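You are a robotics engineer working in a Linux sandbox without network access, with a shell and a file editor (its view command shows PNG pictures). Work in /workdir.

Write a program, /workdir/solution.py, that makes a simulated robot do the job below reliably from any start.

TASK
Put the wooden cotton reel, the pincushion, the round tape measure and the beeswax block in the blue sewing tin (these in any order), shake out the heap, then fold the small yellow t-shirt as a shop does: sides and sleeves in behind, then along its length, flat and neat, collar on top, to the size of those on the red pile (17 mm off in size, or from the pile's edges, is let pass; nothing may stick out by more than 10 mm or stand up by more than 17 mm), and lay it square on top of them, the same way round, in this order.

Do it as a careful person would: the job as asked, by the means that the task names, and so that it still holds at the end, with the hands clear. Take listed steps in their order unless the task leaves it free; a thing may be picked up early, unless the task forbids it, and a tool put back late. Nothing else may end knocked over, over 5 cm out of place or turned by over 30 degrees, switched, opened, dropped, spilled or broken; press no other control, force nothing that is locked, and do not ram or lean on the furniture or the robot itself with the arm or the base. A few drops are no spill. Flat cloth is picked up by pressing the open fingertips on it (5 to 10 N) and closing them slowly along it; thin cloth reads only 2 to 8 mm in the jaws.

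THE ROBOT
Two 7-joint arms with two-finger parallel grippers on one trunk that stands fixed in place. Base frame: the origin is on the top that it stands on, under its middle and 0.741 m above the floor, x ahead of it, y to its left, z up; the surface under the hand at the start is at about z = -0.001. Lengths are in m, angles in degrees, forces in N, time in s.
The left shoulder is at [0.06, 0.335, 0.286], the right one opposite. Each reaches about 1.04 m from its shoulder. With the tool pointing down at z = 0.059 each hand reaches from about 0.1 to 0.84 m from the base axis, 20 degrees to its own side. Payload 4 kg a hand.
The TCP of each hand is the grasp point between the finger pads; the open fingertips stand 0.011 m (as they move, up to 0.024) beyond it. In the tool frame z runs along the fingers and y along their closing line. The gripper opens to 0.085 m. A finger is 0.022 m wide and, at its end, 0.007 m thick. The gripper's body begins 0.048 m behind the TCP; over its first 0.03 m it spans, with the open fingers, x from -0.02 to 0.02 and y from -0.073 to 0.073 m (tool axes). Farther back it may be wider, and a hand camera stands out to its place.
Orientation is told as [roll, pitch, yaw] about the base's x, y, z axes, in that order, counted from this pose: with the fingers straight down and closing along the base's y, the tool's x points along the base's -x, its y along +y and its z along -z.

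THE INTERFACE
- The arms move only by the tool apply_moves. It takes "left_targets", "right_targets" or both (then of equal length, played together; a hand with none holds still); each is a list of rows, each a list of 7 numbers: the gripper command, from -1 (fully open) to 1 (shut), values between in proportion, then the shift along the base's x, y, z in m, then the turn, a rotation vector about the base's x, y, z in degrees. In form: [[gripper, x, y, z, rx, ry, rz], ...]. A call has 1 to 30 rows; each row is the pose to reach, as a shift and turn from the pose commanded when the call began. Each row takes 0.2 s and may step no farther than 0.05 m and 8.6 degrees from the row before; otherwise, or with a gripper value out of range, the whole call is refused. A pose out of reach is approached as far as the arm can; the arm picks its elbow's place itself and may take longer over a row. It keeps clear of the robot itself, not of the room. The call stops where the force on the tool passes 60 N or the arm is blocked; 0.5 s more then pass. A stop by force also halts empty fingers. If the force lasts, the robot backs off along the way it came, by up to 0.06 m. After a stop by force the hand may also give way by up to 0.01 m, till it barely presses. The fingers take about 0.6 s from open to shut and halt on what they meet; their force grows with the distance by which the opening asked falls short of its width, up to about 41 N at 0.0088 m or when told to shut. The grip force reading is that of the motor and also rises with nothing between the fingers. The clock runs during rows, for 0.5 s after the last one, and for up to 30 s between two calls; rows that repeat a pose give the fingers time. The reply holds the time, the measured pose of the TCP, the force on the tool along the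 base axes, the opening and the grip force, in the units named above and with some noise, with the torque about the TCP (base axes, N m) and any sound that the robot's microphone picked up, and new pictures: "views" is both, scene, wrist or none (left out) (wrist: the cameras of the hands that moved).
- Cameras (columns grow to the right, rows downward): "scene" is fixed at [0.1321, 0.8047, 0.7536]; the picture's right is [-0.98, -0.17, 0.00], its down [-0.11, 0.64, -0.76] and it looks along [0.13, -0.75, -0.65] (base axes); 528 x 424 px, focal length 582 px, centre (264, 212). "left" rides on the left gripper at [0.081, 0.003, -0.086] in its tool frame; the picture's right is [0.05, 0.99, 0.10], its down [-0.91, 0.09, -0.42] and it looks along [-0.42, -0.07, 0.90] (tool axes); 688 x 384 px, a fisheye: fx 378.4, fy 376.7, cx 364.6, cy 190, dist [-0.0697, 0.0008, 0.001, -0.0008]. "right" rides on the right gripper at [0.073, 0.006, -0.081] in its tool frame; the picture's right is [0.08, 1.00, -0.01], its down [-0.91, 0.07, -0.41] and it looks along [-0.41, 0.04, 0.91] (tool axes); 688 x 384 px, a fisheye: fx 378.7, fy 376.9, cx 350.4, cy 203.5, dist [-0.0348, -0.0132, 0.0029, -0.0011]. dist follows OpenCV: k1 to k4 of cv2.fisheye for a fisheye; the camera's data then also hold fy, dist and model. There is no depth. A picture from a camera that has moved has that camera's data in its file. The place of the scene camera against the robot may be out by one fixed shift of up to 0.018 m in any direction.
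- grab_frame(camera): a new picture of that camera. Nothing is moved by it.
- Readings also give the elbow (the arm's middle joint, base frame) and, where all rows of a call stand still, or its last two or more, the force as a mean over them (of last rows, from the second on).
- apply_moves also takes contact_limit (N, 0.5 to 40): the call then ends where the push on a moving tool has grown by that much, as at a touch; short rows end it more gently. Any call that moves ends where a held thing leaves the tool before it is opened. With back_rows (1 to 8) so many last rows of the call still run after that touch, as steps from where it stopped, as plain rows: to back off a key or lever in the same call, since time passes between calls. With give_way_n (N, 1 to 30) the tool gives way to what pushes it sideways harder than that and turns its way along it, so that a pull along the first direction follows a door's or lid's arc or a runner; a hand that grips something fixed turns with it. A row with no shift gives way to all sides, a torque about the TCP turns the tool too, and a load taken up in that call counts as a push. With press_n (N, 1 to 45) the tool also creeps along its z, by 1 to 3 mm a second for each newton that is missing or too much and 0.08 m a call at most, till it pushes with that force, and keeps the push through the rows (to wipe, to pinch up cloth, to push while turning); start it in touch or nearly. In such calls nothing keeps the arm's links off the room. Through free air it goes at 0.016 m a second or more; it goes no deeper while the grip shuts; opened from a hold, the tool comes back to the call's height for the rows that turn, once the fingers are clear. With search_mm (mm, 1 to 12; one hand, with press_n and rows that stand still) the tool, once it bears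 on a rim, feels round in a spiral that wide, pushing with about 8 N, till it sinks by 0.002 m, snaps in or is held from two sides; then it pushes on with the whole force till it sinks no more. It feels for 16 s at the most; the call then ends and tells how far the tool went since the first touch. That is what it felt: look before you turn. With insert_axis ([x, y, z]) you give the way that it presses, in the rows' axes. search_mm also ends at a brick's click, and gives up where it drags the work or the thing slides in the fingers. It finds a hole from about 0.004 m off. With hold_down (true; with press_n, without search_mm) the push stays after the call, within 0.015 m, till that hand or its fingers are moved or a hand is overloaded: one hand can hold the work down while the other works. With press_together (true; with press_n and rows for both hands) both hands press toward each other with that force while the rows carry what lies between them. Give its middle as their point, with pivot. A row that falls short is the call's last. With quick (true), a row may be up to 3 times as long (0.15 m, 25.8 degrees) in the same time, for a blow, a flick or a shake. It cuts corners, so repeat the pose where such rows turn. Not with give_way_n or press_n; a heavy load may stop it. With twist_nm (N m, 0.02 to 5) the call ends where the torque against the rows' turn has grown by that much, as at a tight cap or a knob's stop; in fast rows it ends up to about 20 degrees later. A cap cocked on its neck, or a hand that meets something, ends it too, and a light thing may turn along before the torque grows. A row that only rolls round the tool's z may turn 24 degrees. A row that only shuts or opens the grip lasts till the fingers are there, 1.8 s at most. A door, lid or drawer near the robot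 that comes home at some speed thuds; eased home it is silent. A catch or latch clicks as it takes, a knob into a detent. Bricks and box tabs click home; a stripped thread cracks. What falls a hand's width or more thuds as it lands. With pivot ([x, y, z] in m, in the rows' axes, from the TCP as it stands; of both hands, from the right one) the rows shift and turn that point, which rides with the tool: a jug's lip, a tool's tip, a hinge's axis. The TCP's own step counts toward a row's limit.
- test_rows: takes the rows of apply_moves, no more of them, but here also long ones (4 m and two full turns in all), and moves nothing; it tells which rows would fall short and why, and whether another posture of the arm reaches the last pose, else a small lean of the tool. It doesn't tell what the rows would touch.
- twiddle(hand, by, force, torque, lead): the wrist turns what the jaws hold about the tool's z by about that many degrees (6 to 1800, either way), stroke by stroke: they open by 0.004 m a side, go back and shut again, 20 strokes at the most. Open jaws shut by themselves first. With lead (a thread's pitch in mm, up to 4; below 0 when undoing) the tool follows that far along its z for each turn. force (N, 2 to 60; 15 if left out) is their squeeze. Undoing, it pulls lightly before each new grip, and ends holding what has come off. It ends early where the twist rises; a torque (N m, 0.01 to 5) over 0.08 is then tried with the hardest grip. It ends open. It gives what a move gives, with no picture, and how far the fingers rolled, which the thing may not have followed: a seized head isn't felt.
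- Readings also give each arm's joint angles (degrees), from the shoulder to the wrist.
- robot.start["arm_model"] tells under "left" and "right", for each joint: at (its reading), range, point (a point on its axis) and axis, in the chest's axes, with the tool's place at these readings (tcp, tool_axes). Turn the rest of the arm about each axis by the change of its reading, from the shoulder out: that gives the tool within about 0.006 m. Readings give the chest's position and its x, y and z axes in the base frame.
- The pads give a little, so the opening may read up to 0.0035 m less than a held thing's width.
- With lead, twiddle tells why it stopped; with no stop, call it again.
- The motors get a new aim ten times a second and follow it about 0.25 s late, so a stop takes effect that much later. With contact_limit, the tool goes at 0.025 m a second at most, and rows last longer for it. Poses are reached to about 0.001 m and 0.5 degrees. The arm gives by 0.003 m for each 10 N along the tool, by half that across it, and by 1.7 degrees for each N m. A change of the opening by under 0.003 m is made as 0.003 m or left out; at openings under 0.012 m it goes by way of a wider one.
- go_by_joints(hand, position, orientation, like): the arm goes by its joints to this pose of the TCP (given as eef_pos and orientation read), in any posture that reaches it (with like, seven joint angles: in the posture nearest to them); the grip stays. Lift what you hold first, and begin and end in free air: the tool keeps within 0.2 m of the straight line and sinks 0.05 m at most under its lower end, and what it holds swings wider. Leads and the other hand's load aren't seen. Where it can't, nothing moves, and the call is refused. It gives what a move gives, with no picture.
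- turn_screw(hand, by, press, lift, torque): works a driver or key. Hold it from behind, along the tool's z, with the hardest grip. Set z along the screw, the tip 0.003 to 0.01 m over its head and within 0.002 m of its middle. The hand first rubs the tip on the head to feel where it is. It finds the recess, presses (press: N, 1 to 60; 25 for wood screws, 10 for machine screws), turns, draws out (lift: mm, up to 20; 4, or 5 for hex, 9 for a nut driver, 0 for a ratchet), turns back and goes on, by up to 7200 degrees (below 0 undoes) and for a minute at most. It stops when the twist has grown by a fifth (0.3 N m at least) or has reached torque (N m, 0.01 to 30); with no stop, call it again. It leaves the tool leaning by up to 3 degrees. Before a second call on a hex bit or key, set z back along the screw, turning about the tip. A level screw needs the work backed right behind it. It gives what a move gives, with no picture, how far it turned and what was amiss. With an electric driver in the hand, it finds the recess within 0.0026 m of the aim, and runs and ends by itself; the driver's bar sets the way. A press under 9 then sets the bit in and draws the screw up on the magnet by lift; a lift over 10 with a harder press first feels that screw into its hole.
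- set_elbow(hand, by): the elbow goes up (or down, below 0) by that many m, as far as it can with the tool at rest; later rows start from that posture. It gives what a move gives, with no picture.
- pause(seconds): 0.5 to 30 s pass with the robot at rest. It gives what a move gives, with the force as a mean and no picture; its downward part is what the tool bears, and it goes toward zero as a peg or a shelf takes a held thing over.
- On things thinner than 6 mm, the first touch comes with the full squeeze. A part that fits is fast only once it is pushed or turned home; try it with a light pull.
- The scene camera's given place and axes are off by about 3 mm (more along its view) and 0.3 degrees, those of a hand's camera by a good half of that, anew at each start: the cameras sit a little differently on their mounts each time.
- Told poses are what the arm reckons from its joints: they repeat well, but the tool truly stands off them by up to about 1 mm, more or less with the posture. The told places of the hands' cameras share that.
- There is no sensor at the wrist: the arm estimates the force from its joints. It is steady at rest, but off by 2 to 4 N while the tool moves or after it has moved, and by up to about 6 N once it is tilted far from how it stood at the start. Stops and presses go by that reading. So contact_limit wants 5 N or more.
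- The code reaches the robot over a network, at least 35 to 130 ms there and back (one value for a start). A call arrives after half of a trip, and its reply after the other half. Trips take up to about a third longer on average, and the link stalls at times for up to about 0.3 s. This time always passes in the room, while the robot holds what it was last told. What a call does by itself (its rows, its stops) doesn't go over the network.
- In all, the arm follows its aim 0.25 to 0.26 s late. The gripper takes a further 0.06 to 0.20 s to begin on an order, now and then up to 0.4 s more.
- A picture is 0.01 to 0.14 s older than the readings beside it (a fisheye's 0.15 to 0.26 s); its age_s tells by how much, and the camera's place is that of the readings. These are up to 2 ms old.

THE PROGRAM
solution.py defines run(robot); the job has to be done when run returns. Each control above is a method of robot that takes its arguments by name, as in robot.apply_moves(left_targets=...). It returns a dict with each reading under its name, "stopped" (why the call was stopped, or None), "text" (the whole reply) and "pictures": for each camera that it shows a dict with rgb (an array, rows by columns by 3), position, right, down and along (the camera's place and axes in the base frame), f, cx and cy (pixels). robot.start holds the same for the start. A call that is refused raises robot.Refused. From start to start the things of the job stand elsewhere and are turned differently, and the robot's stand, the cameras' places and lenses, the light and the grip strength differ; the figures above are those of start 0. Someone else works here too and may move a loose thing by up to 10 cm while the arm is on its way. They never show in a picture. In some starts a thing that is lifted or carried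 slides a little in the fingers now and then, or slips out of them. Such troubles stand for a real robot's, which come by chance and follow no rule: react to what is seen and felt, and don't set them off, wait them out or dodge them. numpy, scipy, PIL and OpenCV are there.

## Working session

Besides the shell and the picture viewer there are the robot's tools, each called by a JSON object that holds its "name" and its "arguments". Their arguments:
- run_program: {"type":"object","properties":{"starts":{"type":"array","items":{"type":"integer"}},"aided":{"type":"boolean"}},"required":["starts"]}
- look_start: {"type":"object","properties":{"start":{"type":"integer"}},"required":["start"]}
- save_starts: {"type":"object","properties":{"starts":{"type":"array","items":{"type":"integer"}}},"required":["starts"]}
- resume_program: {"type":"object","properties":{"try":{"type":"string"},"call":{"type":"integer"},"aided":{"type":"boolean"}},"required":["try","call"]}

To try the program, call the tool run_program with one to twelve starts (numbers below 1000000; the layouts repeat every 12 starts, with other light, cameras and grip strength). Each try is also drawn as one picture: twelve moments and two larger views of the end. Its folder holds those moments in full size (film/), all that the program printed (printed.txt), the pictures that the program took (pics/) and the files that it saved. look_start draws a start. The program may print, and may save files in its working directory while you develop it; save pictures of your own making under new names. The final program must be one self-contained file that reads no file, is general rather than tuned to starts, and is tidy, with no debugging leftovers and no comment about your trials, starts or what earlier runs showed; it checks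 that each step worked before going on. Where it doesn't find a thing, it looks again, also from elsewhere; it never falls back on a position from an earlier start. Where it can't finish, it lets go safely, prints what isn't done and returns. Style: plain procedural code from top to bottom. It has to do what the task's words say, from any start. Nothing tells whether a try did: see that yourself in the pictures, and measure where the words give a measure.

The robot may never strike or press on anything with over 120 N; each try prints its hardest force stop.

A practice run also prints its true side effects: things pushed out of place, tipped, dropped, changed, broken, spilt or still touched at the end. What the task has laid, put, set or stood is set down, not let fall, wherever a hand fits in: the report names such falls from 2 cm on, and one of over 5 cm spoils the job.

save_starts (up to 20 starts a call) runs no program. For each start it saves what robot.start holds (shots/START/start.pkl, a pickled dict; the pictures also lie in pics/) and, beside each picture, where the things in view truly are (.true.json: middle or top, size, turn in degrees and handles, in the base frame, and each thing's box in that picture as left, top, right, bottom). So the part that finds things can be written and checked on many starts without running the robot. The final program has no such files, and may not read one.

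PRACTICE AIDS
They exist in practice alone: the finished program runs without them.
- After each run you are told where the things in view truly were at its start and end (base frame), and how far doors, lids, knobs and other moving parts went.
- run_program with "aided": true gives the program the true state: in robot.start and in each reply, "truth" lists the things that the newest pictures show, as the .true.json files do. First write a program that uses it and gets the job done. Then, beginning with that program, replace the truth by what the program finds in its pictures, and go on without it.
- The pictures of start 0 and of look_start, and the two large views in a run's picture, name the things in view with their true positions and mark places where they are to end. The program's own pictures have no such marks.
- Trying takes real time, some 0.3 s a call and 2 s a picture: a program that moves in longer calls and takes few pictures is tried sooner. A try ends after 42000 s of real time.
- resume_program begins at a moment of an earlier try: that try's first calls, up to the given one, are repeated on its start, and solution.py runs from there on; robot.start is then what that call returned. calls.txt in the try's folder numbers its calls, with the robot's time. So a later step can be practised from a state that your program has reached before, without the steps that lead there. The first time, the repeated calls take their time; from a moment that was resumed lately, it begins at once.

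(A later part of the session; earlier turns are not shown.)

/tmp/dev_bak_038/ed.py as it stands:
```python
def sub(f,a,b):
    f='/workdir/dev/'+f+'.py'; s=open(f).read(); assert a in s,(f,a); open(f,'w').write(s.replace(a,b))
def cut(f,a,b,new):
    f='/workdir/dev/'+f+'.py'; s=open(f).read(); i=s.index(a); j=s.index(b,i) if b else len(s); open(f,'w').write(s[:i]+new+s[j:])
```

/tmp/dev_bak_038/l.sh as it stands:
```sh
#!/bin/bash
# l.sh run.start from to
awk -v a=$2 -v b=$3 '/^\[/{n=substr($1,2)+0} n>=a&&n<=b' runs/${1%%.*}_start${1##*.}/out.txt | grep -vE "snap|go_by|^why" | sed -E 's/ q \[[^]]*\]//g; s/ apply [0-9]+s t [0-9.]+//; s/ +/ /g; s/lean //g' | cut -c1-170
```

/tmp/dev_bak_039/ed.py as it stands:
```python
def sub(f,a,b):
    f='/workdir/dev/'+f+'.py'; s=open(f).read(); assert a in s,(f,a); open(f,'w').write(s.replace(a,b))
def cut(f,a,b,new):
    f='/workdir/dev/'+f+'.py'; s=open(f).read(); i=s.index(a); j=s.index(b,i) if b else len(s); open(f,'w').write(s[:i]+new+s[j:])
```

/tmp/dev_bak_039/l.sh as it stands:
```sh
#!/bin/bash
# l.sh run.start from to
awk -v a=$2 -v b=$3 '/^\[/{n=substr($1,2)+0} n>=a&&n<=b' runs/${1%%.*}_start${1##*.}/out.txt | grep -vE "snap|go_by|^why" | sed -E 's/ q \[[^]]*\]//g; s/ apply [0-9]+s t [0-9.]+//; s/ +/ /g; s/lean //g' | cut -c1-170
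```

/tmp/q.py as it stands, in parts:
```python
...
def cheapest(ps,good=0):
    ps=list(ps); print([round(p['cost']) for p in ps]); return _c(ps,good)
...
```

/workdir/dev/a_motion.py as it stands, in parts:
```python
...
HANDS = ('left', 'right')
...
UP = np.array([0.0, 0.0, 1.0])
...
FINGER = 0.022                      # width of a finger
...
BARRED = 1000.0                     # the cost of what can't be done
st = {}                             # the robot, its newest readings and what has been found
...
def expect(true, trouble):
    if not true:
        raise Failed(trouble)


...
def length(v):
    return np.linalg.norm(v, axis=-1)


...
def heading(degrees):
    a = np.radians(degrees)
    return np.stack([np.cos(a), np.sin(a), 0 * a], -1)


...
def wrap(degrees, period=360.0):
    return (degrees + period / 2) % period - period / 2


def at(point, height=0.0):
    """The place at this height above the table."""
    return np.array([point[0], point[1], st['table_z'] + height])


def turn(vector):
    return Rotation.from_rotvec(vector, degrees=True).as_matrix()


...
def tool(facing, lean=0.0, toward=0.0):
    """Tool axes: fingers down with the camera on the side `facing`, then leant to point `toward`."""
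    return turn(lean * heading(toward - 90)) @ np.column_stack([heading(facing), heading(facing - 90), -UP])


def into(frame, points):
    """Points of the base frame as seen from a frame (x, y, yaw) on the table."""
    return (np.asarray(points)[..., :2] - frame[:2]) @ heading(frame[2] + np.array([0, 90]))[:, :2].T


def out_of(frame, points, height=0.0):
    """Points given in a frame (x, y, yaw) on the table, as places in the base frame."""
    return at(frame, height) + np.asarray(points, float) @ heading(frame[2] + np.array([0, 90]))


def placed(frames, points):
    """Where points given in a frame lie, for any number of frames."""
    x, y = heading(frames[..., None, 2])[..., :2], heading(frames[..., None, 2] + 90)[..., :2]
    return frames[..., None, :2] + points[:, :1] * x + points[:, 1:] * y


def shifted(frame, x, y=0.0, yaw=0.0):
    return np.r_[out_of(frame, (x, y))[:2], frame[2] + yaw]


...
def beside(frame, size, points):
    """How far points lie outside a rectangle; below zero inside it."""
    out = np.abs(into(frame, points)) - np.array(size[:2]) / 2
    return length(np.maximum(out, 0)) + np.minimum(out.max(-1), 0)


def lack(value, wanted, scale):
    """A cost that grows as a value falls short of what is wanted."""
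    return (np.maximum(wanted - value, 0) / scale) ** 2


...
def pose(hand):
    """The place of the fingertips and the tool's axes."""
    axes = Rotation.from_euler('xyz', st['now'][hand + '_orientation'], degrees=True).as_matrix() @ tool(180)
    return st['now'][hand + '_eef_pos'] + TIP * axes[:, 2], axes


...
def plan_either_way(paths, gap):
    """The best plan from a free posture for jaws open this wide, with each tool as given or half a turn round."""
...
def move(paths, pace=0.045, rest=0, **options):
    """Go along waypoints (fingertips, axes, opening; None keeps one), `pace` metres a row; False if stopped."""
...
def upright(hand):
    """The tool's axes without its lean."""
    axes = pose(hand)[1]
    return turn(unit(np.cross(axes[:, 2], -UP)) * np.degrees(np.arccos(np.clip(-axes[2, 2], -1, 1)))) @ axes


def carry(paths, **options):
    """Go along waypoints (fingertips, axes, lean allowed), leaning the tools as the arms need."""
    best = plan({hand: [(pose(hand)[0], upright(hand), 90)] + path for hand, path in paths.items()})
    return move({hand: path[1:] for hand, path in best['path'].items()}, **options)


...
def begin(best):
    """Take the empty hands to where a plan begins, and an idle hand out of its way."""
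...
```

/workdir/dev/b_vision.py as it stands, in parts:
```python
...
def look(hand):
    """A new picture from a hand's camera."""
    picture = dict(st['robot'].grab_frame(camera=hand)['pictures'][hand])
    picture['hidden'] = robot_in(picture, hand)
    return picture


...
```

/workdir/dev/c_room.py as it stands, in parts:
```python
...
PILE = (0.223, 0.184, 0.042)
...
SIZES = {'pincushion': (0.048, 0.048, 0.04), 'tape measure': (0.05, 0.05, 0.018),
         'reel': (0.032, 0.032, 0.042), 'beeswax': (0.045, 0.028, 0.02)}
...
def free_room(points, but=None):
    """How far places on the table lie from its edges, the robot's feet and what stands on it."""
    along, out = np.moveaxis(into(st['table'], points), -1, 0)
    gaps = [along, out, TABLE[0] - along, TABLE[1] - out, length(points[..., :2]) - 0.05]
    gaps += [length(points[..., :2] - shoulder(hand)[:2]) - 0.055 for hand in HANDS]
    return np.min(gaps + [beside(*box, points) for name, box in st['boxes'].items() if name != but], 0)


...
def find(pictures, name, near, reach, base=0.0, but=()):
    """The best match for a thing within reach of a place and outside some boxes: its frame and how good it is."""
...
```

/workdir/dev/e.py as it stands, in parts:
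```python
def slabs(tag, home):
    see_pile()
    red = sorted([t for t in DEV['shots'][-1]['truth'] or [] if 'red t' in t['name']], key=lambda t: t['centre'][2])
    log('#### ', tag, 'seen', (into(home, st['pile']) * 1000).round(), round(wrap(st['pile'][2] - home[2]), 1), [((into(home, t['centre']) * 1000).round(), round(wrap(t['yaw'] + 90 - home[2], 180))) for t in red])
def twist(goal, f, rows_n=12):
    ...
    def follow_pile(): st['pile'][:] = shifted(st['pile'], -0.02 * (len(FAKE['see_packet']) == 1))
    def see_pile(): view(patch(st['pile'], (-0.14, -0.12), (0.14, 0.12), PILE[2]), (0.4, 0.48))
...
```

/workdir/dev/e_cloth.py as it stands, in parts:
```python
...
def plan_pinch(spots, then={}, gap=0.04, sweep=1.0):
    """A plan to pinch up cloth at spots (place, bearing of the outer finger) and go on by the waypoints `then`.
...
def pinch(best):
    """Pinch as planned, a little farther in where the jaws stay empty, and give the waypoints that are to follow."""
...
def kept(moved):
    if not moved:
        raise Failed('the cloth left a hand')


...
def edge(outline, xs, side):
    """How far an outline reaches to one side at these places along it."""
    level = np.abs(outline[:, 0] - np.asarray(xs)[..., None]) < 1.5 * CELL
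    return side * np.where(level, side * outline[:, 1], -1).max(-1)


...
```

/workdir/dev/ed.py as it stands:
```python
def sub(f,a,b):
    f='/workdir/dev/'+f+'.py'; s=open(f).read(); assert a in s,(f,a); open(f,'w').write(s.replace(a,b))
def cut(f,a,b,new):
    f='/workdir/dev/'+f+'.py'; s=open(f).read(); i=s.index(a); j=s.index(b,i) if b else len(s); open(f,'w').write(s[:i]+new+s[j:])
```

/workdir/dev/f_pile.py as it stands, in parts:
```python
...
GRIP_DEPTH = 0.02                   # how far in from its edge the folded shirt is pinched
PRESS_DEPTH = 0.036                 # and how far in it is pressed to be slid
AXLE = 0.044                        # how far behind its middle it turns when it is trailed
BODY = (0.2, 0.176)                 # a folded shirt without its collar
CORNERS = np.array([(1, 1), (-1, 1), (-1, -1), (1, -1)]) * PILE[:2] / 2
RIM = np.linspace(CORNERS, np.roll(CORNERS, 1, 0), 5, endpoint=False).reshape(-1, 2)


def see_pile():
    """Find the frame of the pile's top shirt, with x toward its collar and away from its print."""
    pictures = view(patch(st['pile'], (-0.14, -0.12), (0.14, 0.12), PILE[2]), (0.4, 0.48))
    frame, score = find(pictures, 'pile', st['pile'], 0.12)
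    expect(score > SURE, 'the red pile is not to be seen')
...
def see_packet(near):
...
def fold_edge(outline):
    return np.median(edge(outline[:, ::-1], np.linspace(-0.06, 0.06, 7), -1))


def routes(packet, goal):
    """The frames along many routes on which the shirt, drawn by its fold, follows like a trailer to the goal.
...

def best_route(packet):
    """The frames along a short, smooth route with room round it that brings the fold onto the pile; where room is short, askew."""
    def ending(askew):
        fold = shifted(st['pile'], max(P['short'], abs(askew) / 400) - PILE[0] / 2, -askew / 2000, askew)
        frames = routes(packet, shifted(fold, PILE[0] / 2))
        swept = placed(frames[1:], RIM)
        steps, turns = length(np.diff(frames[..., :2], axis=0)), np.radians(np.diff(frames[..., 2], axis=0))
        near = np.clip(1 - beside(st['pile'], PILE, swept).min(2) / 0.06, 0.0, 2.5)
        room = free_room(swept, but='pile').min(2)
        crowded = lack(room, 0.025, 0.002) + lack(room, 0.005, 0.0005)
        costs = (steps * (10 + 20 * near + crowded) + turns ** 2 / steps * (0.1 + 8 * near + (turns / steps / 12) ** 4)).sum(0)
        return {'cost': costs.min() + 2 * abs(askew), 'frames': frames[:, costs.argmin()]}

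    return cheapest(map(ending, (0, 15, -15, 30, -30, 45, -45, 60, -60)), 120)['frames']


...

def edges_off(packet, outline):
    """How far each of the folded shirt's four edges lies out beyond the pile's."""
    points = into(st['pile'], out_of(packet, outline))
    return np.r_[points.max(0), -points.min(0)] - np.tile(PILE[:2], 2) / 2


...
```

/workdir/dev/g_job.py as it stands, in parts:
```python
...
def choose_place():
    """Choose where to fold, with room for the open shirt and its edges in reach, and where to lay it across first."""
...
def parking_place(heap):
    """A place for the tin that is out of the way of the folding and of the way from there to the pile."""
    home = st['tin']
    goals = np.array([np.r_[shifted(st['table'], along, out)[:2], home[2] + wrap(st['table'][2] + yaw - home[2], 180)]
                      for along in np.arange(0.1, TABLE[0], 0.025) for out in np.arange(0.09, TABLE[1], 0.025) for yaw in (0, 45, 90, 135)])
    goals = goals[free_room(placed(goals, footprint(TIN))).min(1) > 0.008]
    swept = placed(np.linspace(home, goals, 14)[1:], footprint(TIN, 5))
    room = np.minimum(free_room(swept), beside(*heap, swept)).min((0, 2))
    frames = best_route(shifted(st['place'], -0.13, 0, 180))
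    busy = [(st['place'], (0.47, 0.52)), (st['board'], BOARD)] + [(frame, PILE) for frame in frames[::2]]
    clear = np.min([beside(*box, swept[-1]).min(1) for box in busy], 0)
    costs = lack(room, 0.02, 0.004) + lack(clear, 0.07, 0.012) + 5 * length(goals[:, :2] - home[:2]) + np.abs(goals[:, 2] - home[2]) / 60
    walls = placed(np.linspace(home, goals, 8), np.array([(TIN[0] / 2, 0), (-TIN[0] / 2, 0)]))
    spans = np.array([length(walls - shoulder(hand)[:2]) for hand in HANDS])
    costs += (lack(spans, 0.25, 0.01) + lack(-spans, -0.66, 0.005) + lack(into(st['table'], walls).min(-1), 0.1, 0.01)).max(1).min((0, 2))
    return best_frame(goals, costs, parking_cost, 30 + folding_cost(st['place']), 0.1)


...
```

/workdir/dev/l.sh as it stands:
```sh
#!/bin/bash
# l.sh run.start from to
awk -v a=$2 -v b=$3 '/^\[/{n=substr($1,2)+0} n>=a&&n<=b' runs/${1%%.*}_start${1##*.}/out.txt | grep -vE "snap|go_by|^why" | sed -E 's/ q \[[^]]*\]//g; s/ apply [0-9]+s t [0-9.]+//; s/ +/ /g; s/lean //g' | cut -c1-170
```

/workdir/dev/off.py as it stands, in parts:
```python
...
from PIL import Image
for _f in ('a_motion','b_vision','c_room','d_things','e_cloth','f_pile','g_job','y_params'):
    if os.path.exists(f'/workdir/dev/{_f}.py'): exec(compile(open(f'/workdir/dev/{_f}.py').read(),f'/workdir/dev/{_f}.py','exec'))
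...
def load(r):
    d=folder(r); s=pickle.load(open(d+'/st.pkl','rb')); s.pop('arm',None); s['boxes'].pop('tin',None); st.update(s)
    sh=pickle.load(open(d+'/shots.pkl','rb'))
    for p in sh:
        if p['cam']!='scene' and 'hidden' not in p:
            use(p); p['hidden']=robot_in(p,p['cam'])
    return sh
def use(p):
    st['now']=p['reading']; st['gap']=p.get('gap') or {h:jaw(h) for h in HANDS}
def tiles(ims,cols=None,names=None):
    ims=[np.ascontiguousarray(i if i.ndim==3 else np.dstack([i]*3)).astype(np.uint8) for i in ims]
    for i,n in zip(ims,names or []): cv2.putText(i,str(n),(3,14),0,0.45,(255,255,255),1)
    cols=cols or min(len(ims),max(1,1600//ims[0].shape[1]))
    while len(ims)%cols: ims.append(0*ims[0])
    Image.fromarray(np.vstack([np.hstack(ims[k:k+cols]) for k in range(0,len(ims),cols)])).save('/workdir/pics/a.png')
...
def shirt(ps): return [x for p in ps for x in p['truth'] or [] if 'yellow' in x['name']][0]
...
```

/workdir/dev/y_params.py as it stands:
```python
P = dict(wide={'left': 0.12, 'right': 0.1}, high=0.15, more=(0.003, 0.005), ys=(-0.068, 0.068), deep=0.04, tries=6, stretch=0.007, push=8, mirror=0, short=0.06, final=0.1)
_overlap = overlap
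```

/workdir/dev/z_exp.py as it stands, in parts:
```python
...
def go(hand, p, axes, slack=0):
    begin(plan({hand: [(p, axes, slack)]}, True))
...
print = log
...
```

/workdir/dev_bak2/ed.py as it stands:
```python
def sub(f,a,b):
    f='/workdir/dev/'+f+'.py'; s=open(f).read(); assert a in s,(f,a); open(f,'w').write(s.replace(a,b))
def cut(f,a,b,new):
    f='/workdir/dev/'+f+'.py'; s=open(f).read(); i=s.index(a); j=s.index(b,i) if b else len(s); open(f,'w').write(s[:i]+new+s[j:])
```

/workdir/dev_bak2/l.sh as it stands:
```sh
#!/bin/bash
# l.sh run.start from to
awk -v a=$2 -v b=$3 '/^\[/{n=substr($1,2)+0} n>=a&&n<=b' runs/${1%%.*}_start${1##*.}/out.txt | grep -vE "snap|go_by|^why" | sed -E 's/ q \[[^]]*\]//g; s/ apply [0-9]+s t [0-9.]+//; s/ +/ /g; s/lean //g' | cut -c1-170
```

{"name": "run_program", "arguments": {"starts": [7,11,6,1,3,9], "aided": true}}

```text
start 7: the program ran to its end; ended at 200 s after 68 calls; force stops 0; side effects: none; picture: runs/040_start7/film.png
truly, at the start (base frame, m): wooden cotton reel middle [0.332, 0.143, 0.026], turned 35.0 degrees; blue sewing tin inside top [0.395, 0.043, 0.009], turned 142.0 degrees; pincushion middle [0.247, 0.173, 0.025], turned 81.0 degrees; round tape measure middle [0.21, 0.102, 0.014], turned 67.0 degrees; beeswax block middle [0.285, 0.079, 0.015], turned -70.0 degrees; small yellow t-shirt middle [0.171, -0.161, 0.026], its own corners (two of the hem, then the upper outer ends) [[0.237, -0.208, -0.004], [0.174, -0.169, -0.004], [0.196, -0.05, -0.005], [0.167, -0.257, -0.005]], the middle of its top edge [0.117, -0.091, 0.0], 21% lying open; blue sewing tin middle [0.395, 0.043, 0.023], turned 142.0 degrees; dark willow basket middle [0.517, -0.305, 0.032], turned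 36.0 degrees; mending board middle [0.33, 0.077, 0.0], turned -33.0 degrees
truly, at the end (base frame, m): wooden cotton reel middle [0.332, 0.143, 0.026], turned 35.0 degrees; blue sewing tin inside top [0.395, 0.043, 0.009], turned 142.0 degrees; pincushion middle [0.247, 0.173, 0.025], turned 81.0 degrees; round tape measure middle [0.21, 0.102, 0.014], turned 67.0 degrees; beeswax block middle [0.285, 0.079, 0.015], turned -70.0 degrees; small yellow t-shirt middle [0.171, -0.161, 0.026], its own corners (two of the hem, then the upper outer ends) [[0.237, -0.208, -0.004], [0.174, -0.169, -0.004], [0.196, -0.05, -0.005], [0.167, -0.257, -0.005]], the middle of its top edge [0.117, -0.091, 0.0], 21% lying open; folded red t-shirt middle [-0.112, 0.15, 0.026], turned -29.0 degrees; folded red t-shirt middle [-0.107, 0.149, 0.004], turned -30.0 degrees

start 11: the program ran to its end; ended at 172 s after 70 calls; force stops 0; side effects: none; picture: runs/040_start11/film.png
truly, at the start (base frame, m): wooden cotton reel middle [0.36, 0.068, 0.026], turned -79.0 degrees; blue sewing tin inside top [0.39, -0.043, 0.009], turned -46.0 degrees; pincushion middle [0.321, 0.126, 0.025], turned -8.0 degrees; round tape measure middle [0.247, 0.062, 0.014], turned 72.0 degrees; beeswax block middle [0.304, 0.023, 0.015], turned 53.0 degrees; small yellow t-shirt middle [0.094, -0.114, 0.026], its own corners (two of the hem, then the upper outer ends) [[0.133, -0.186, -0.005], [0.094, -0.123, -0.005], [0.167, -0.026, -0.005], [0.048, -0.198, -0.005]], the middle of its top edge [0.079, -0.027, 0.0], 21% lying open; dark willow basket middle [0.471, -0.372, 0.032], turned 4.0 degrees; blue sewing tin middle [0.39, -0.043, 0.023], turned -46.0 degrees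; mending board middle [0.352, 0.013, 0.0], turned -48.0 degrees
truly, at the end (base frame, m): wooden cotton reel middle [0.36, 0.068, 0.026], turned -79.0 degrees; blue sewing tin inside top [0.39, -0.043, 0.009], turned -46.0 degrees; pincushion middle [0.321, 0.126, 0.025], turned -8.0 degrees; round tape measure middle [0.247, 0.062, 0.014], turned 72.0 degrees; beeswax block middle [0.304, 0.023, 0.015], turned 53.0 degrees; small yellow t-shirt middle [0.094, -0.114, 0.026], its own corners (two of the hem, then the upper outer ends) [[0.133, -0.186, -0.005], [0.094, -0.123, -0.005], [0.167, -0.026, -0.005], [0.048, -0.198, -0.005]], the middle of its top edge [0.079, -0.027, 0.0], 21% lying open; folded red t-shirt middle [-0.075, 0.183, 0.025], turned -51.0 degrees; folded red t-shirt middle [-0.071, 0.185, 0.004], turned -52.0 degrees; mending board middle [0.352, 0.013, 0.0], turned -48.0 degrees

start 6: the program ran to its end; ended at 105 s after 42 calls; force stops 0; side effects: none; picture: runs/040_start6/film.png
truly, at the start (base frame, m): wooden cotton reel middle [0.471, 0.147, 0.023], turned 156.0 degrees; blue sewing tin inside top [0.478, 0.024, 0.006], turned 124.0 degrees; pincushion middle [0.439, 0.198, 0.022], turned 138.0 degrees; round tape measure middle [0.38, 0.166, 0.011], turned 160.0 degrees; beeswax block middle [0.386, 0.081, 0.012], turned -141.0 degrees; small yellow t-shirt middle [0.184, 0.113, 0.023], its own corners (two of the hem, then the upper outer ends) [[0.181, 0.032, -0.007], [0.18, 0.105, -0.007], [0.292, 0.151, -0.008], [0.102, 0.064, -0.008]], the middle of its top edge [0.217, 0.196, -0.004], 21% lying open; blue sewing tin middle [0.478, 0.024, 0.02], turned 124.0 degrees; mending board middle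 [0.452, 0.078, -0.003], turned -67.0 degrees; blue shorts middle [0.444, 0.724, 0.043], its own corners (two of the hem, then the upper outer ends) [[0.507, 0.717, 0.012], [0.43, 0.798, 0.012], [0.44, 0.825, 0.037], [0.544, 0.738, 0.016]], the middle of its top edge [0.405, 0.8, 0.056], 20% lying open; dark willow basket middle [0.297, -0.299, 0.029], turned -14.0 degrees; wicker basket middle [0.437, 0.73, 0.029], turned -57.0 degrees; folded red t-shirt middle [0.171, 0.513, 0.022], turned -82.0 degrees; folded red t-shirt middle [0.176, 0.515, 0.001], turned -84.0 degrees
truly, at the end (base frame, m): wooden cotton reel middle [0.471, 0.147, 0.023], turned 156.0 degrees; blue sewing tin inside top [0.478, 0.024, 0.006], turned 124.0 degrees; pincushion middle [0.439, 0.198, 0.022], turned 138.0 degrees; round tape measure middle [0.38, 0.166, 0.011], turned 160.0 degrees; beeswax block middle [0.386, 0.081, 0.012], turned -141.0 degrees; small yellow t-shirt middle [0.184, 0.113, 0.023], its own corners (two of the hem, then the upper outer ends) [[0.181, 0.032, -0.007], [0.18, 0.105, -0.007], [0.292, 0.151, -0.008], [0.102, 0.064, -0.008]], the middle of its top edge [0.217, 0.196, -0.004], 21% lying open; folded red t-shirt middle [0.171, 0.508, 0.022], turned -79.0 degrees; folded red t-shirt middle [0.175, 0.509, 0.001], turned -80.0 degrees; blue shorts middle [0.444, 0.724, 0.043], its own corners (two of the hem, then the upper outer ends) [[0.507, 0.717, 0.012], [0.43, 0.798, 0.012], [0.44, 0.825, 0.037], [0.544, 0.738, 0.016]], the middle of its top edge [0.405, 0.8, 0.056], 20% lying open; mending board middle [0.452, 0.078, -0.003], turned -67.0 degrees; wicker basket middle [0.437, 0.73, 0.029], turned -57.0 degrees

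start 1: the program ran to its end; ended at 101 s after 48 calls; force stops 0; side effects: none; picture: runs/040_start1/film.png
truly, at the start (base frame, m): wooden cotton reel middle [0.469, 0.173, 0.023], turned -149.0 degrees; blue sewing tin inside top [0.49, 0.042, 0.006], turned 107.0 degrees; pincushion middle [0.472, 0.23, 0.022], turned 50.0 degrees; round tape measure middle [0.393, 0.204, 0.011], turned -54.0 degrees; beeswax block middle [0.424, 0.135, 0.012], turned 85.0 degrees; small yellow t-shirt middle [0.168, 0.163, 0.023], its own corners (two of the hem, then the upper outer ends) [[0.149, 0.084, -0.007], [0.162, 0.157, -0.008], [0.28, 0.183, -0.008], [0.078, 0.129, -0.008]], the middle of its top edge [0.213, 0.239, -0.003], 21% lying open; blue sewing tin middle [0.49, 0.042, 0.02], turned 107.0 degrees; blue shorts middle [0.417, 0.742, 0.043], its own corners (two of the hem, then the upper outer ends) [[0.432, 0.802, 0.012], [0.341, 0.737, 0.012], [0.316, 0.751, 0.037], [0.416, 0.843, 0.016]], the middle of its top edge [0.336, 0.712, 0.056], 19% lying open; dark willow basket middle [0.391, -0.208, 0.029], turned 12.0 degrees; mending board middle [0.469, 0.109, -0.003], turned -73.0 degrees; wicker basket middle [0.409, 0.736, 0.029], turned 25.0 degrees
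truly, at the end (base frame, m): wooden cotton reel middle [0.469, 0.173, 0.023], turned -149.0 degrees; blue sewing tin inside top [0.49, 0.042, 0.006], turned 107.0 degrees; pincushion middle [0.472, 0.23, 0.022], turned 50.0 degrees; round tape measure middle [0.393, 0.204, 0.011], turned -54.0 degrees; beeswax block middle [0.424, 0.135, 0.012], turned 85.0 degrees; small yellow t-shirt middle [0.168, 0.163, 0.023], its own corners (two of the hem, then the upper outer ends) [[0.149, 0.084, -0.007], [0.162, 0.157, -0.008], [0.28, 0.183, -0.008], [0.078, 0.129, -0.008]], the middle of its top edge [0.213, 0.239, -0.003], 21% lying open; folded red t-shirt middle [0.111, 0.535, 0.022], turned -84.0 degrees; folded red t-shirt middle [0.115, 0.534, 0.001], turned -85.0 degrees; wicker basket middle [0.409, 0.736, 0.029], turned 25.0 degrees; blue shorts middle [0.417, 0.742, 0.043], its own corners (two of the hem, then the upper outer ends) [[0.432, 0.802, 0.012], [0.341, 0.737, 0.012], [0.316, 0.751, 0.037], [0.416, 0.843, 0.016]], the middle of its top edge [0.336, 0.712, 0.056], 19% lying open

start 3: the program ran to its end; ended at 150 s after 59 calls; force stops 0; side effects: none; picture: runs/040_start3/film.png
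truly, at the start (base frame, m): wooden cotton reel middle [0.513, 0.202, 0.025], turned 99.0 degrees; blue sewing tin inside top [0.463, 0.102, 0.008], turned 91.0 degrees; pincushion middle [0.515, 0.264, 0.024], turned -179.0 degrees; round tape measure middle [0.406, 0.274, 0.013], turned 10.0 degrees; beeswax block middle [0.405, 0.216, 0.014], turned -171.0 degrees; small yellow t-shirt middle [0.213, 0.087, 0.024], its own corners (two of the hem, then the upper outer ends) [[0.209, 0.006, -0.006], [0.208, 0.08, -0.006], [0.321, 0.125, -0.006], [0.13, 0.04, -0.006]], the middle of its top edge [0.246, 0.17, -0.002], 21% lying open; blue sewing tin middle [0.463, 0.102, 0.021], turned 91.0 degrees; mending board middle [0.451, 0.16, -0.002], turned -90.0 degrees; folded red t-shirt middle [0.205, 0.502, 0.024], turned -85.0 degrees; dark willow basket middle [0.346, -0.235, 0.03], turned 30.0 degrees; folded red t-shirt middle [0.209, 0.503, 0.003], turned -86.0 degrees
truly, at the end (base frame, m): wooden cotton reel middle [0.513, 0.202, 0.025], turned 99.0 degrees; blue sewing tin inside top [0.463, 0.102, 0.008], turned 91.0 degrees; pincushion middle [0.515, 0.264, 0.024], turned -179.0 degrees; round tape measure middle [0.406, 0.274, 0.013], turned 10.0 degrees; beeswax block middle [0.405, 0.216, 0.014], turned -171.0 degrees; small yellow t-shirt middle [0.213, 0.087, 0.024], its own corners (two of the hem, then the upper outer ends) [[0.209, 0.006, -0.006], [0.208, 0.08, -0.006], [0.321, 0.125, -0.006], [0.13, 0.04, -0.006]], the middle of its top edge [0.246, 0.17, -0.002], 21% lying open; folded red t-shirt middle [0.204, 0.502, 0.024], turned -75.0 degrees; folded red t-shirt middle [0.207, 0.501, 0.003], turned -76.0 degrees; blue shorts middle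 [0.353, 0.772, 0.045], its own corners (two of the hem, then the upper outer ends) [[0.408, 0.801, 0.014], [0.299, 0.825, 0.014], [0.292, 0.853, 0.038], [0.427, 0.839, 0.017]], the middle of its top edge [0.277, 0.813, 0.058], 20% lying open; wicker basket middle [0.343, 0.773, 0.03], turned -23.0 degrees

start 9: the program ran to its end; ended at 39 s after 22 calls; force stops 0; side effects: none; picture: runs/040_start9/film.png
truly, at the start (base frame, m): wooden cotton reel middle [0.418, 0.3, 0.023], turned 77.0 degrees; blue sewing tin inside top [0.415, 0.177, 0.006], turned 111.0 degrees; pincushion middle [0.396, 0.352, 0.022], turned 87.0 degrees; round tape measure middle [0.289, 0.313, 0.011], turned -104.0 degrees; beeswax block middle [0.313, 0.256, 0.012], turned -174.0 degrees; small yellow t-shirt middle [0.102, 0.154, 0.023], its own corners (two of the hem, then the upper outer ends) [[0.108, 0.073, -0.007], [0.098, 0.146, -0.008], [0.204, 0.205, -0.008], [0.026, 0.096, -0.008]], the middle of its top edge [0.124, 0.24, -0.004], 21% lying open; blue sewing tin middle [0.415, 0.177, 0.02], turned 111.0 degrees; dark willow basket middle [0.348, -0.216, 0.029], turned -11.0 degrees; mending board middle [0.386, 0.233, -0.003], turned -65.0 degrees
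truly, at the end (base frame, m): wooden cotton reel middle [0.418, 0.3, 0.023], turned 77.0 degrees; blue sewing tin inside top [0.415, 0.177, 0.006], turned 111.0 degrees; pincushion middle [0.396, 0.352, 0.022], turned 87.0 degrees; round tape measure middle [0.289, 0.313, 0.011], turned -104.0 degrees; beeswax block middle [0.313, 0.256, 0.012], turned -174.0 degrees; small yellow t-shirt middle [0.102, 0.154, 0.023], its own corners (two of the hem, then the upper outer ends) [[0.108, 0.073, -0.007], [0.098, 0.146, -0.008], [0.204, 0.205, -0.008], [0.026, 0.096, -0.008]], the middle of its top edge [0.124, 0.24, -0.004], 21% lying open; dark willow basket middle [0.348, -0.216, 0.029], turned -11.0 degrees; blue sewing tin middle [0.415, 0.177, 0.02], turned 111.0 degrees; folded red t-shirt middle [-0.009, 0.503, 0.022], turned -77.0 degrees; mending board middle [0.386, 0.233, -0.003], turned -65.0 degrees
```

```bash
cd /workdir && for n in 7 11 6 1 3 9; do echo == $n; grep -hE "^####|Error|Failed|!!" runs/040_start$n/out.txt | sed 's/array(//g; s/  */ /g' | cut -c1-200; done; dev/l.sh 040.11 20 60 | grep -v "^#"; tail -12 runs/040_start9/out.txt | cut -c1-200
```

```text
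== 7
#### start seen [1. 2.] -0.3 [([ 8., -0.]), -2), ([ 3., -1.]), -1)]
#### twist 8 seen [ 1. -8.] -6.2 [([ 11., -12.]), -8), ([ 7., -9.]), -7)]
#### costs [(5, ['right']), (0, ['left']), (1033, ['right'])]
#### push ((-0.08, 0.092), -90) seen [ 14. -19.] 8.0 [([ 19., -17.]), 7), ([ 15., -19.]), 8)]
#### costs [(0, ['right']), (1, ['left']), (5151, ['left'])]
#### push ((0.075, -0.092), 90) seen [-17. 32.] 11.1 [([-11., 25.]), 10), ([-13., 29.]), 11)]
 !! stopped in row 3 (left hand): the held thing left the tool; the commanded pose is now the measured one
#### back 32 seen [-4. -1.] 13.0 [([ 4., -4.]), 11), ([2., 1.]), 12)]
== 11
#### start seen [ 0. -0.] -0.1 [([ 5., -2.]), -1), ([ 1., -2.]), 0)]
#### twist 15 seen [ 4. -23.] -24.2 [([ 3., -24.]), -24)]
#### costs [(1034, ['right']), (9, ['right']), (7, ['left'])]
#### push ((-0.111, -0.065), 0) seen [28. 10.] 5.4 [([33., -2.]), 4), ([30., 9.]), 6)]
#### costs [(5, ['right']), (10, ['right']), (2025, ['left'])]
#### push ((0.075, -0.092), 90) seen [-15. 30.] 12.0 [([-11., 27.]), 10), ([-14., 30.]), 11)]
 !! stopped in row 3 (left hand): the held thing left the tool; the commanded pose is now the measured one
#### back 25 seen [7. 5.] -3.1 [([14., 2.]), -4), ([10., 4.]), -3)]
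== 6
#### start seen [-0. 0.] 0.1 [([8., 0.]), -2), ([ 3., -1.]), 0)]
#### twist 25 seen [ 5. -19.] -13.8 [([ 9., -27.]), -16), ([ 9., -19.]), -14)]
#### costs [(0, ['right']), (0, ['left']), (5087, ['left'])]
#### push ((-0.08, 0.092), -90) seen [ 10. -20.] 8.5 [([ 19., -22.]), 7), ([ 14., -20.]), 8)]
#### costs [(0, ['right']), (1, ['left']), (5258, ['left'])]
#### push ((0.075, -0.092), 90) seen [-13. 29.] 10.6 [([-5., 31.]), 9), ([-9., 30.]), 10)]
#### back 15 seen [-0. -8.] 3.5 [([ 6., -5.]), 2), ([ 2., -6.]), 3)]
== 1
#### start seen [1. 0.] 0.6 [([ 4., -12.]), -1), ([ 1., -1.]), 0)]
#### twist 15 seen [ 4. -8.] -5.0 [([ 6., -17.]), -6), ([ 5., -9.]), -5)]
#### costs [(15, ['right']), (0, ['left']), (1020, ['left'])]
#### push ((-0.08, 0.092), -90) seen [ 9. -19.] 7.6 [([ 14., -30.]), 6), ([ 11., -20.]), 8)]
#### costs [(9, ['right']), (0, ['left']), (2044, ['left'])]
#### push ((0.075, -0.092), 90) seen [-16. 25.] 10.4 [([-10., 28.]), 10), ([-14., 28.]), 11)]
== 3
#### start seen [-0. 3.] 1.0 [([3., 4.]), -1), ([-1., 4.]), 0)]
#### twist 8 seen [-4. 5.] -1.1 [([4., 1.]), -2), ([-1., 1.]), -1)]
#### costs [(2, ['right']), (0, ['left']), (5155, ['left'])]
#### push ((-0.08, 0.092), -90) seen [ 13. -24.] 7.0 [([ 15., -19.]), 6), ([ 11., -20.]), 7)]
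#### costs [(2, ['right']), (2, ['left']), (7353, ['right'])]
#### push ((0.075, -0.092), 90) seen [-11. 26.] 9.0 [([-10., 24.]), 8), ([-11., 28.]), 9)]
#### back 32 seen [ 1. -1.] 10.4 [([1., 3.]), 9), ([-2., 4.]), 10)]
== 9
#### start seen [-1. 3.] 0.3 [([ 8., -2.]), -2), ([4., 2.]), -1)]
 raise Failed(trouble)
<run_path>.Failed: the arms do not reach
[21] +1.2 | r [0.301 0.256 0.012] 0 gap 0.0195 F [-0.3, -1.5, -0.8]
[22] +3.0 | r [ 0.301 0.257 -0.006] 0 gap 0.0205 F [-1.2, -2.5, 6.5]
[23] +3.0 | r [ 0.301 0.257 -0.006] 0 gap 0.0205 F [-1.2, -2.4, 6.6]
[24] +1.6 | r [0.301 0.256 0.141] 0 gap 0.0195 F [0.0, 1.1, -1.2]
[38] +1.5 | l [-0.079 0.173 0.031] 16 gap 0.0851 F [1.2, 0.6, 1.0]
[39] +4.5 | l [-0.058 0.153 0.018] 15 gap 0.0865 F [-2.9, 2.8, 13.6]
[40] +1.3 | l [-0.057 0.151 0.126] 8 gap 0.0851 F [1.2, 0.1, -0.6]
[47] +1.6 | l [-0.175 0.053 0.003] 15 gap 0.0099 F [0.7, 0.8, 0.6]
[48] +3.6 | l [-0.133 0.068 0.134] 15 gap 0.0099 F [1.2, 0.8, 1.1]
[54] +1.6 | r [0.08 0.095 0.002] 13 gap 0.0096 F [0.7, 0.2, -0.2]
[55] +3.6 | r [0.06 0.136 0.133] 15 gap 0.0096 F [-0.7, 0.3, -3.1]
[60] +1.4 | l [-0.064 0.199 0.031] 16 gap 0.0848 F [0.5, -0.4, 1.0]
    ~~~~~^^^^^^
  File "solution.py", line 1725, in begin
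    try: _begin(best)
         ~~~~~~^^^^^^
  File "solution.py", line 510, in begin
    expect(best['cost'] < BARRED, 'the arms do not reach')
    ~~~~~~^^^^^^^^^^^^^^^^^^^^^^^^^^^^^^^^^^^^^^^^^^^^^^^^
  File "solution.py", line 33, in expect
    raise Failed(trouble)
<run_path>.Failed: the arms do not reach

real total 36
```

```bash
cd /workdir && cat > /tmp/ed1.py <<'EOF'
exec(open('/workdir/dev/ed.py').read())
sub('f_pile',"""PRESS_DEPTH = 0.036                 # and how far in it is pressed to be slid
""","""UNROLL = 0.028                      # how much farther its fold gets as the fingers let it go
""")
sub('f_pile',"""RIM = np.linspace(CORNERS, np.roll(CORNERS, 1, 0), 5, endpoint=False).reshape(-1, 2)
""","""RIM = np.linspace(CORNERS, np.roll(CORNERS, 1, 0), 5, endpoint=False).reshape(-1, 2)
DRAG_RADIUS = 0.058                 # how far from its middle the pile's drag on the table acts

# Where the pile can be pushed, and the way into it there.
SPOTS = np.array([(x, side * PILE[1] / 2, -90 * side) for side in (-1, 1) for x in (-0.075, 0, 0.075)]
                 + [(end * PILE[0] / 2, y, 90 + 90 * end) for end in (-1, 1) for y in (-0.06, 0, 0.06)])
""")
cut('f_pile','def best_route(packet):',None,'''def best_route(packet, pile):
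    """The frames along a short, smooth route with room round it that brings the folded shirt onto a pile."""
    frames = routes(packet, shifted(pile, UNROLL, P['aside']))
    swept = placed(frames[1:], RIM)
    steps, turns = length(np.diff(frames[..., :2], axis=0)), np.radians(np.diff(frames[..., 2], axis=0))
    near = np.clip(1 - beside(pile, PILE, swept).min(2) / 0.06, 0.0, 2.5)
    room = free_room(swept, but='pile').min(2)
    crowded = lack(room, 0.025, 0.002) + lack(room, 0.005, 0.0005)
    costs = (steps * (10 + 20 * near + crowded) + turns ** 2 / steps * (0.1 + 8 * near + (turns / steps / 12) ** 4)).sum(0)
    return {'cost': costs.min(), 'frames': frames[:, costs.argmin()], 'pile': pile}


def best_landing(packet):
    """The best route onto the pile, which may be turned toward it where room is short."""
    def turned(yaw):
        pile = shifted(st['home'], 0, np.clip(yaw / 500, -0.022, 0.022), yaw)
        route = best_route(packet, pile)
        return dict(route, cost=route['cost'] + abs(yaw) / 2 + lack(free_room(out_of(pile, RIM), but='pile').min(), 0.005, 0.001))

    return cheapest(map(turned, (0, -12, 12, -22, 22, -31, 31, -40, 40)), 45)


def pushed(x, y, way, far):
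    """How the pile shifts and turns in its own frame when a fingertip pushes a spot of its rim this far."""
    along, across, _ = heading(way).T
    spin = (x * across - y * along) / (DRAG_RADIUS ** 2 + x * x + y * y)
    angle = np.degrees(spin * far)
    drift = (along + spin * y) * heading(angle / 2).T + (across - spin * x) * heading(angle / 2 + 90).T
    return np.c_[(far * np.sinc(angle / 360) * drift[:2]).T, angle]


def plan_push(x, y, way, far):
    """A plan to push the pile with the side of the fingers, whose tips reach down to its lowest shirt."""
    first, middle, last = (shifted(shifted(st['pile'], *shift), x, y, way) for shift in pushed(x, y, np.full(3, way), np.linspace(0, far, 3)))
    stations = ((first, 0.02, 0.14, 25), (first, 0.02, 0.07, 8), (first, 0.02, 0, 0), (middle, 0, 0, 0), (last, 0, 0, 0),
                (last, 0.02, 0.003, 0), (last, 0.02, 0.14, 25))

    def planned(lean, hand):
        path = [(out_of(frame, (-back - FINGER / 2, 0), 0.006 + abs(lean) / 5000 + up),
                 turn(lean * heading(frame[2])) @ tool(frame[2], 11, frame[2]), slack) for frame, back, up, slack in stations]
        best = plan_either_way({hand: path}, 0.01)
        return dict(best, cost=best['cost'] + abs(lean) / 5)

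    return cheapest(itertools.starmap(planned, itertools.product((0, 18, -18, 32, -32, 44, -44), HANDS)), 20)


def push(spot):
    """Push the pile (x, y, way, how far) and note where that should leave it."""
    best = plan_push(*spot)
    begin(best)
    (hand, path), = best['path'].items()
    if move({hand: [(*path[0], 0.01), path[1]]}) and move({hand: [path[2]]}, contact_limit=6):
        move({hand: path[3:]}, 0.015)
        st['pile'][:] = shifted(st['pile'], *pushed(*np.transpose([spot]))[0])
    else:
        move({hand: path[1::-1]})


def next_push(goal):
    """The first of the two pushes that bring the pile nearest to a frame."""
    reach = [plan_push(*spot, 0.04)['cost'] for spot in SPOTS]
    which, slant, far = np.transpose([*itertools.product(range(len(SPOTS)), (0, -20, 20), np.arange(0, 0.11, 0.006))])
    pushes = np.c_[SPOTS[which.astype(int)] + np.outer(slant, (0, 0, 1)), far]
    shifts, costs = pushed(*pushes.T), (far > 0) * (3 + np.take(reach, which.astype(int)) / 10 + 20 * far + np.abs(slant) / 20)
    misses = (length(placed(shifts, shifts[:, :2]) - into(st['pile'], goal)) / 0.005) ** 2
    misses += ((shifts[:, 2:] + shifts[:, 2] - wrap(goal[2] - st['pile'][2])) / 2) ** 2
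    room = free_room(out_of(st['pile'], placed(shifts, RIM)), but='pile').min(1)
    total = (misses + costs).min(1) + costs + lack(room, min(0.015, room[0]), 0.002) + BARRED * (far == 0) - 5 * far
    return pushes[total.argmin()]


def push_pile(goal, see, first=None):
    """Push the pile to a frame, after a first push if one is given; `see` finds it anew. False if it doesn't get there."""
    box = st['boxes'].pop('pile')
    try:
        for attempt in range(7):
            miss = length(st['pile'][:2] - goal[:2]) + abs(wrap(st['pile'][2] - goal[2])) / 400
            if first is None and miss < 0.017 + 0.002 * attempt:
                return True
            push(first or next_push(goal))
            first = see() and None
        return False
    finally:
        st['boxes']['pile'] = box


def plan_transfer(packet, outline):
    """A plan to drag the folded shirt low along the best route, lifting its fold only over the pile's edge."""
    packet = shifted(packet, fold_edge(outline) + PILE[0] / 2)
    frames, grip = best_route(packet, st['pile'])['frames'], np.array([(GRIP_DEPTH - PILE[0] / 2, 0)])
    places = placed(frames, grip)[:, 0]
    run = np.cumsum(length(np.diff(places, axis=0, prepend=places[:1])))
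    fold = beside(st['pile'], PILE, placed(frames, grip + np.outer((-0.08, 0, 0.08), (0, 1))))
    first, rim = (run[off > -0.005].max(initial=0) for off in (fold.min(1), fold[:, 1]))
    nodes = np.linspace(0, run[-1], 2 + int(run[-1] / 0.04))
    heights = np.interp(nodes, [first - 0.12, first - 0.035, min(rim + 0.015, run[-1] - 0.05), run[-1]], [0.035, P['lift'], P['lift'], PILE[2] + 0.02])
    frames = np.column_stack([np.interp(nodes, run, column) for column in frames.T])
    places, outs = placed(frames, grip)[:, 0], frames[:, 2] + 180
    path = [(at(place, height), tool(angle + 90), 58) for place, height, angle in zip(places, heights, outs)]
    end, axes, _ = path.pop()
    path += [(end + far * heading(outs[-1]), axes, 35) for far in (0, 0.06)]
    return cheapest(plan_pinch({hand: (at(places[0], 0.004), outs[0])}, {hand: path[1:]}, 2 * GRIP_DEPTH) for hand in HANDS)


def draw_onto_pile(packet, outline):
    """Draw the folded shirt onto the pile, follow the top shirt as far as that slips along, and let go."""
    (hand, path), = pinch(plan_transfer(packet, outline)).items()
    kept(move({hand: path[:-1]}, 0.025))
    axes, yaw = upright(hand), st['pile'][2]

    def over_fold(far, height):
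        return (out_of(st['pile'], (GRIP_DEPTH + UNROLL - PILE[0] / 2 - far, P['aside']), PILE[2] + height), turn((st['pile'][2] - yaw) * UP) @ axes, 46)

    for _ in range(4):
        st['pictures'] = [look(hand)]
        follow_pile()
        behind = length((over_fold(0, 0)[0] - pose(hand)[0])[:2])
        kept(carry({hand: [over_fold(0, 0.02)]}, pace=0.015))
        if behind < 0.008:
            break
    carry({hand: [over_fold(0, 0.012)]})
    move({hand: [(None, None, 0.025)]})
    carry({hand: [over_fold(0.035, 0.024), over_fold(0.035, 0.12)]}, pace=0.02)


def edges_off():
    """Look at the shirt on the pile: how far each of its four edges lies out beyond the pile's."""
    points = out_of(*see_packet(st['pile']))
    follow_pile()
    points = into(st['pile'], points)
    return np.r_[points.max(0), -points.min(0)] - np.tile(PILE[:2], 2) / 2


def lay_on_pile(packet, outline):
    """Turn the pile toward the folded shirt if need be, draw the shirt onto it and push the pile square and back."""
    see_pile()
    landing = best_landing(packet)['pile']
    st['boxes']['shirt'] = (packet, PILE)
    try:
        push_pile(landing, see_pile)
    finally:
        del st['boxes']['shirt']
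    landing = st['pile'].copy()
    draw_onto_pile(*see_packet(packet))
    expect(np.abs(edges_off()).max() < P['final'], 'the shirt does not lie square on the pile')
    drawn = -into(landing, st['pile'])[0]
    push_pile(st['home'], lambda: edges_off().any(), (-PILE[0] / 2, 0, 0, drawn + 0.004) if drawn > 0.008 else None)
''')
sub('f_pile',"""            push(first or next_push(goal))
            first = see() and None
""","""            push(first or next_push(goal))
            see()
            first = None
""")
sub('f_pile',"lambda: edges_off().any()","edges_off")
sub('g_job',"frames = best_route(shifted(st['place'], -0.13, 0, 180))","frames = best_landing(shifted(st['place'], -0.13, 0, 180))['frames']")
sub('g_job',"""    see_pile()
    choose_place()""","""    see_pile()
    st['home'] = st['pile'].copy()
    choose_place()""")
sub('y_params',"push=8, mirror=0, short=0.06, final=0.1","mirror=0, final=0.1, aside=0.007, lift=0.1")
EOF
python3 /tmp/ed1.py; grep -n "Failed\|Error" -B12 runs/039_start1/out.txt | grep -v "snap\|go_by\|File\|\^\|~" | tail -30 | cut -c1-220
```

```text
50-    fill_tin()
53-    r = f(*a, **k); log('##', name, 'call', DEV['n'], show(r)); keep(); return r
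55-    see_things()
58-    r = f(*a, **k); log('##', name, 'call', DEV['n'], show(r)); keep(); return r
60:    raise Failed('not to be seen: ' + ', '.join(name for name in SIZES if name not in st['things']))
61:<run_path>.Failed: not to be seen: tape measure
```

```bash
cd /workdir && grep -n "snap\|^##" runs/039_start1/out.txt | cut -c1-60 | head -20; cat > /tmp/t2.py <<'EOF'
exec(open('/workdir/dev/off.py').read())
sh=load('039.1')
gs={}
for p in sh: gs.setdefault(p.get('group'),[]).append(p)
ims=[]
for g,ps in gs.items():
    if g and g>0:
        use(ps[-1])
        tr={n:t for p in ps for t in p['truth'] for n in SIZES if n in t['name']}
        print(g,[(n,round(float(find(ps,n,st['board'],0.24,0.011)[1]),2), round(1000*length(find(ps,n,st['board'],0.24,0.011)[0][:2]-tr[n]['centre'][:2]))) for n in tr])
        ims+=[p['rgb'] for p in ps[:1]]
tiles(ims[2:4],2)
EOF
python3 /tmp/t2.py
```

```text
1:## variant {'wide': {'left': 0.12, 'right': 0.1}, 'high': 
3:[2] snap#0 right  top 0.103 open 0.21 own [[0.149, 0.084, 
5:[4] snap#1 right  top 0.103 open 0.21 own [[0.149, 0.084, 
7:[6] snap#2 left  top 0.103 open 0.21 own [[0.149, 0.084, -
9:[8] snap#3 left  top 0.103 open 0.21 own [[0.149, 0.084, -
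16:## survey call 14 (array([ 0.742, -0.427, 91.25 ]), np.fl
17:[15] snap#4 right  top 0.103 open 0.21 own [[0.149, 0.084
18:[16] snap#5 right  top 0.103 open 0.21 own [[0.149, 0.084
20:[18] snap#6 right  top 0.103 open 0.21 own [[0.149, 0.084
22:[20] snap#7 left  top 0.103 open 0.21 own [[0.149, 0.084,
24:[22] snap#8 right  top 0.103 open 0.21 own [[0.149, 0.084
27:[25] snap#9 left  top 0.103 open 0.21 own [[0.149, 0.084,
29:[27] snap#10 right  top 0.103 open 0.21 own [[0.149, 0.08
30:[28] snap#11 left  top 0.103 open 0.21 own [[0.149, 0.084
32:[30] snap#12 right  top 0.103 open 0.21 own [[0.149, 0.08
34:[32] snap#13 right  top 0.103 open 0.21 own [[0.149, 0.08
37:[35] snap#14 left  top 0.103 open 0.21 own [[0.149, 0.084
39:[37] snap#15 left  top 0.103 open 0.21 own [[0.149, 0.084
41:[39] snap#16 left  top 0.103 open 0.21 own [[0.149, 0.084
4 [('reel', 1.25, 4), ('pincushion', 0.87, 91), ('tape measure', 1.31, 6), ('beeswax', 1.24, 4)]
8 [('reel', 1.24, 2), ('pincushion', 1.06, 2), ('tape measure', 1.21, 2), ('beeswax', 1.21, 2)]
15 [('reel', 1.36, 4), ('pincushion', 0.92, 91), ('tape measure', 1.37, 6), ('beeswax', 1.33, 4)]
20 [('reel', 1.17, 2), ('pincushion', 0.81, 90), ('tape measure', 1.24, 4), ('beeswax', 1.24, 3)]
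27 [('reel', 1.25, 1), ('pincushion', 0.84, 1), ('tape measure', 1.25, 1), ('beeswax', 1.26, 1)]
32 [('reel', 1.16, 1), ('pincushion', 0.81, 3), ('tape measure', 1.22, 1), ('beeswax', 1.21, 1)]
```

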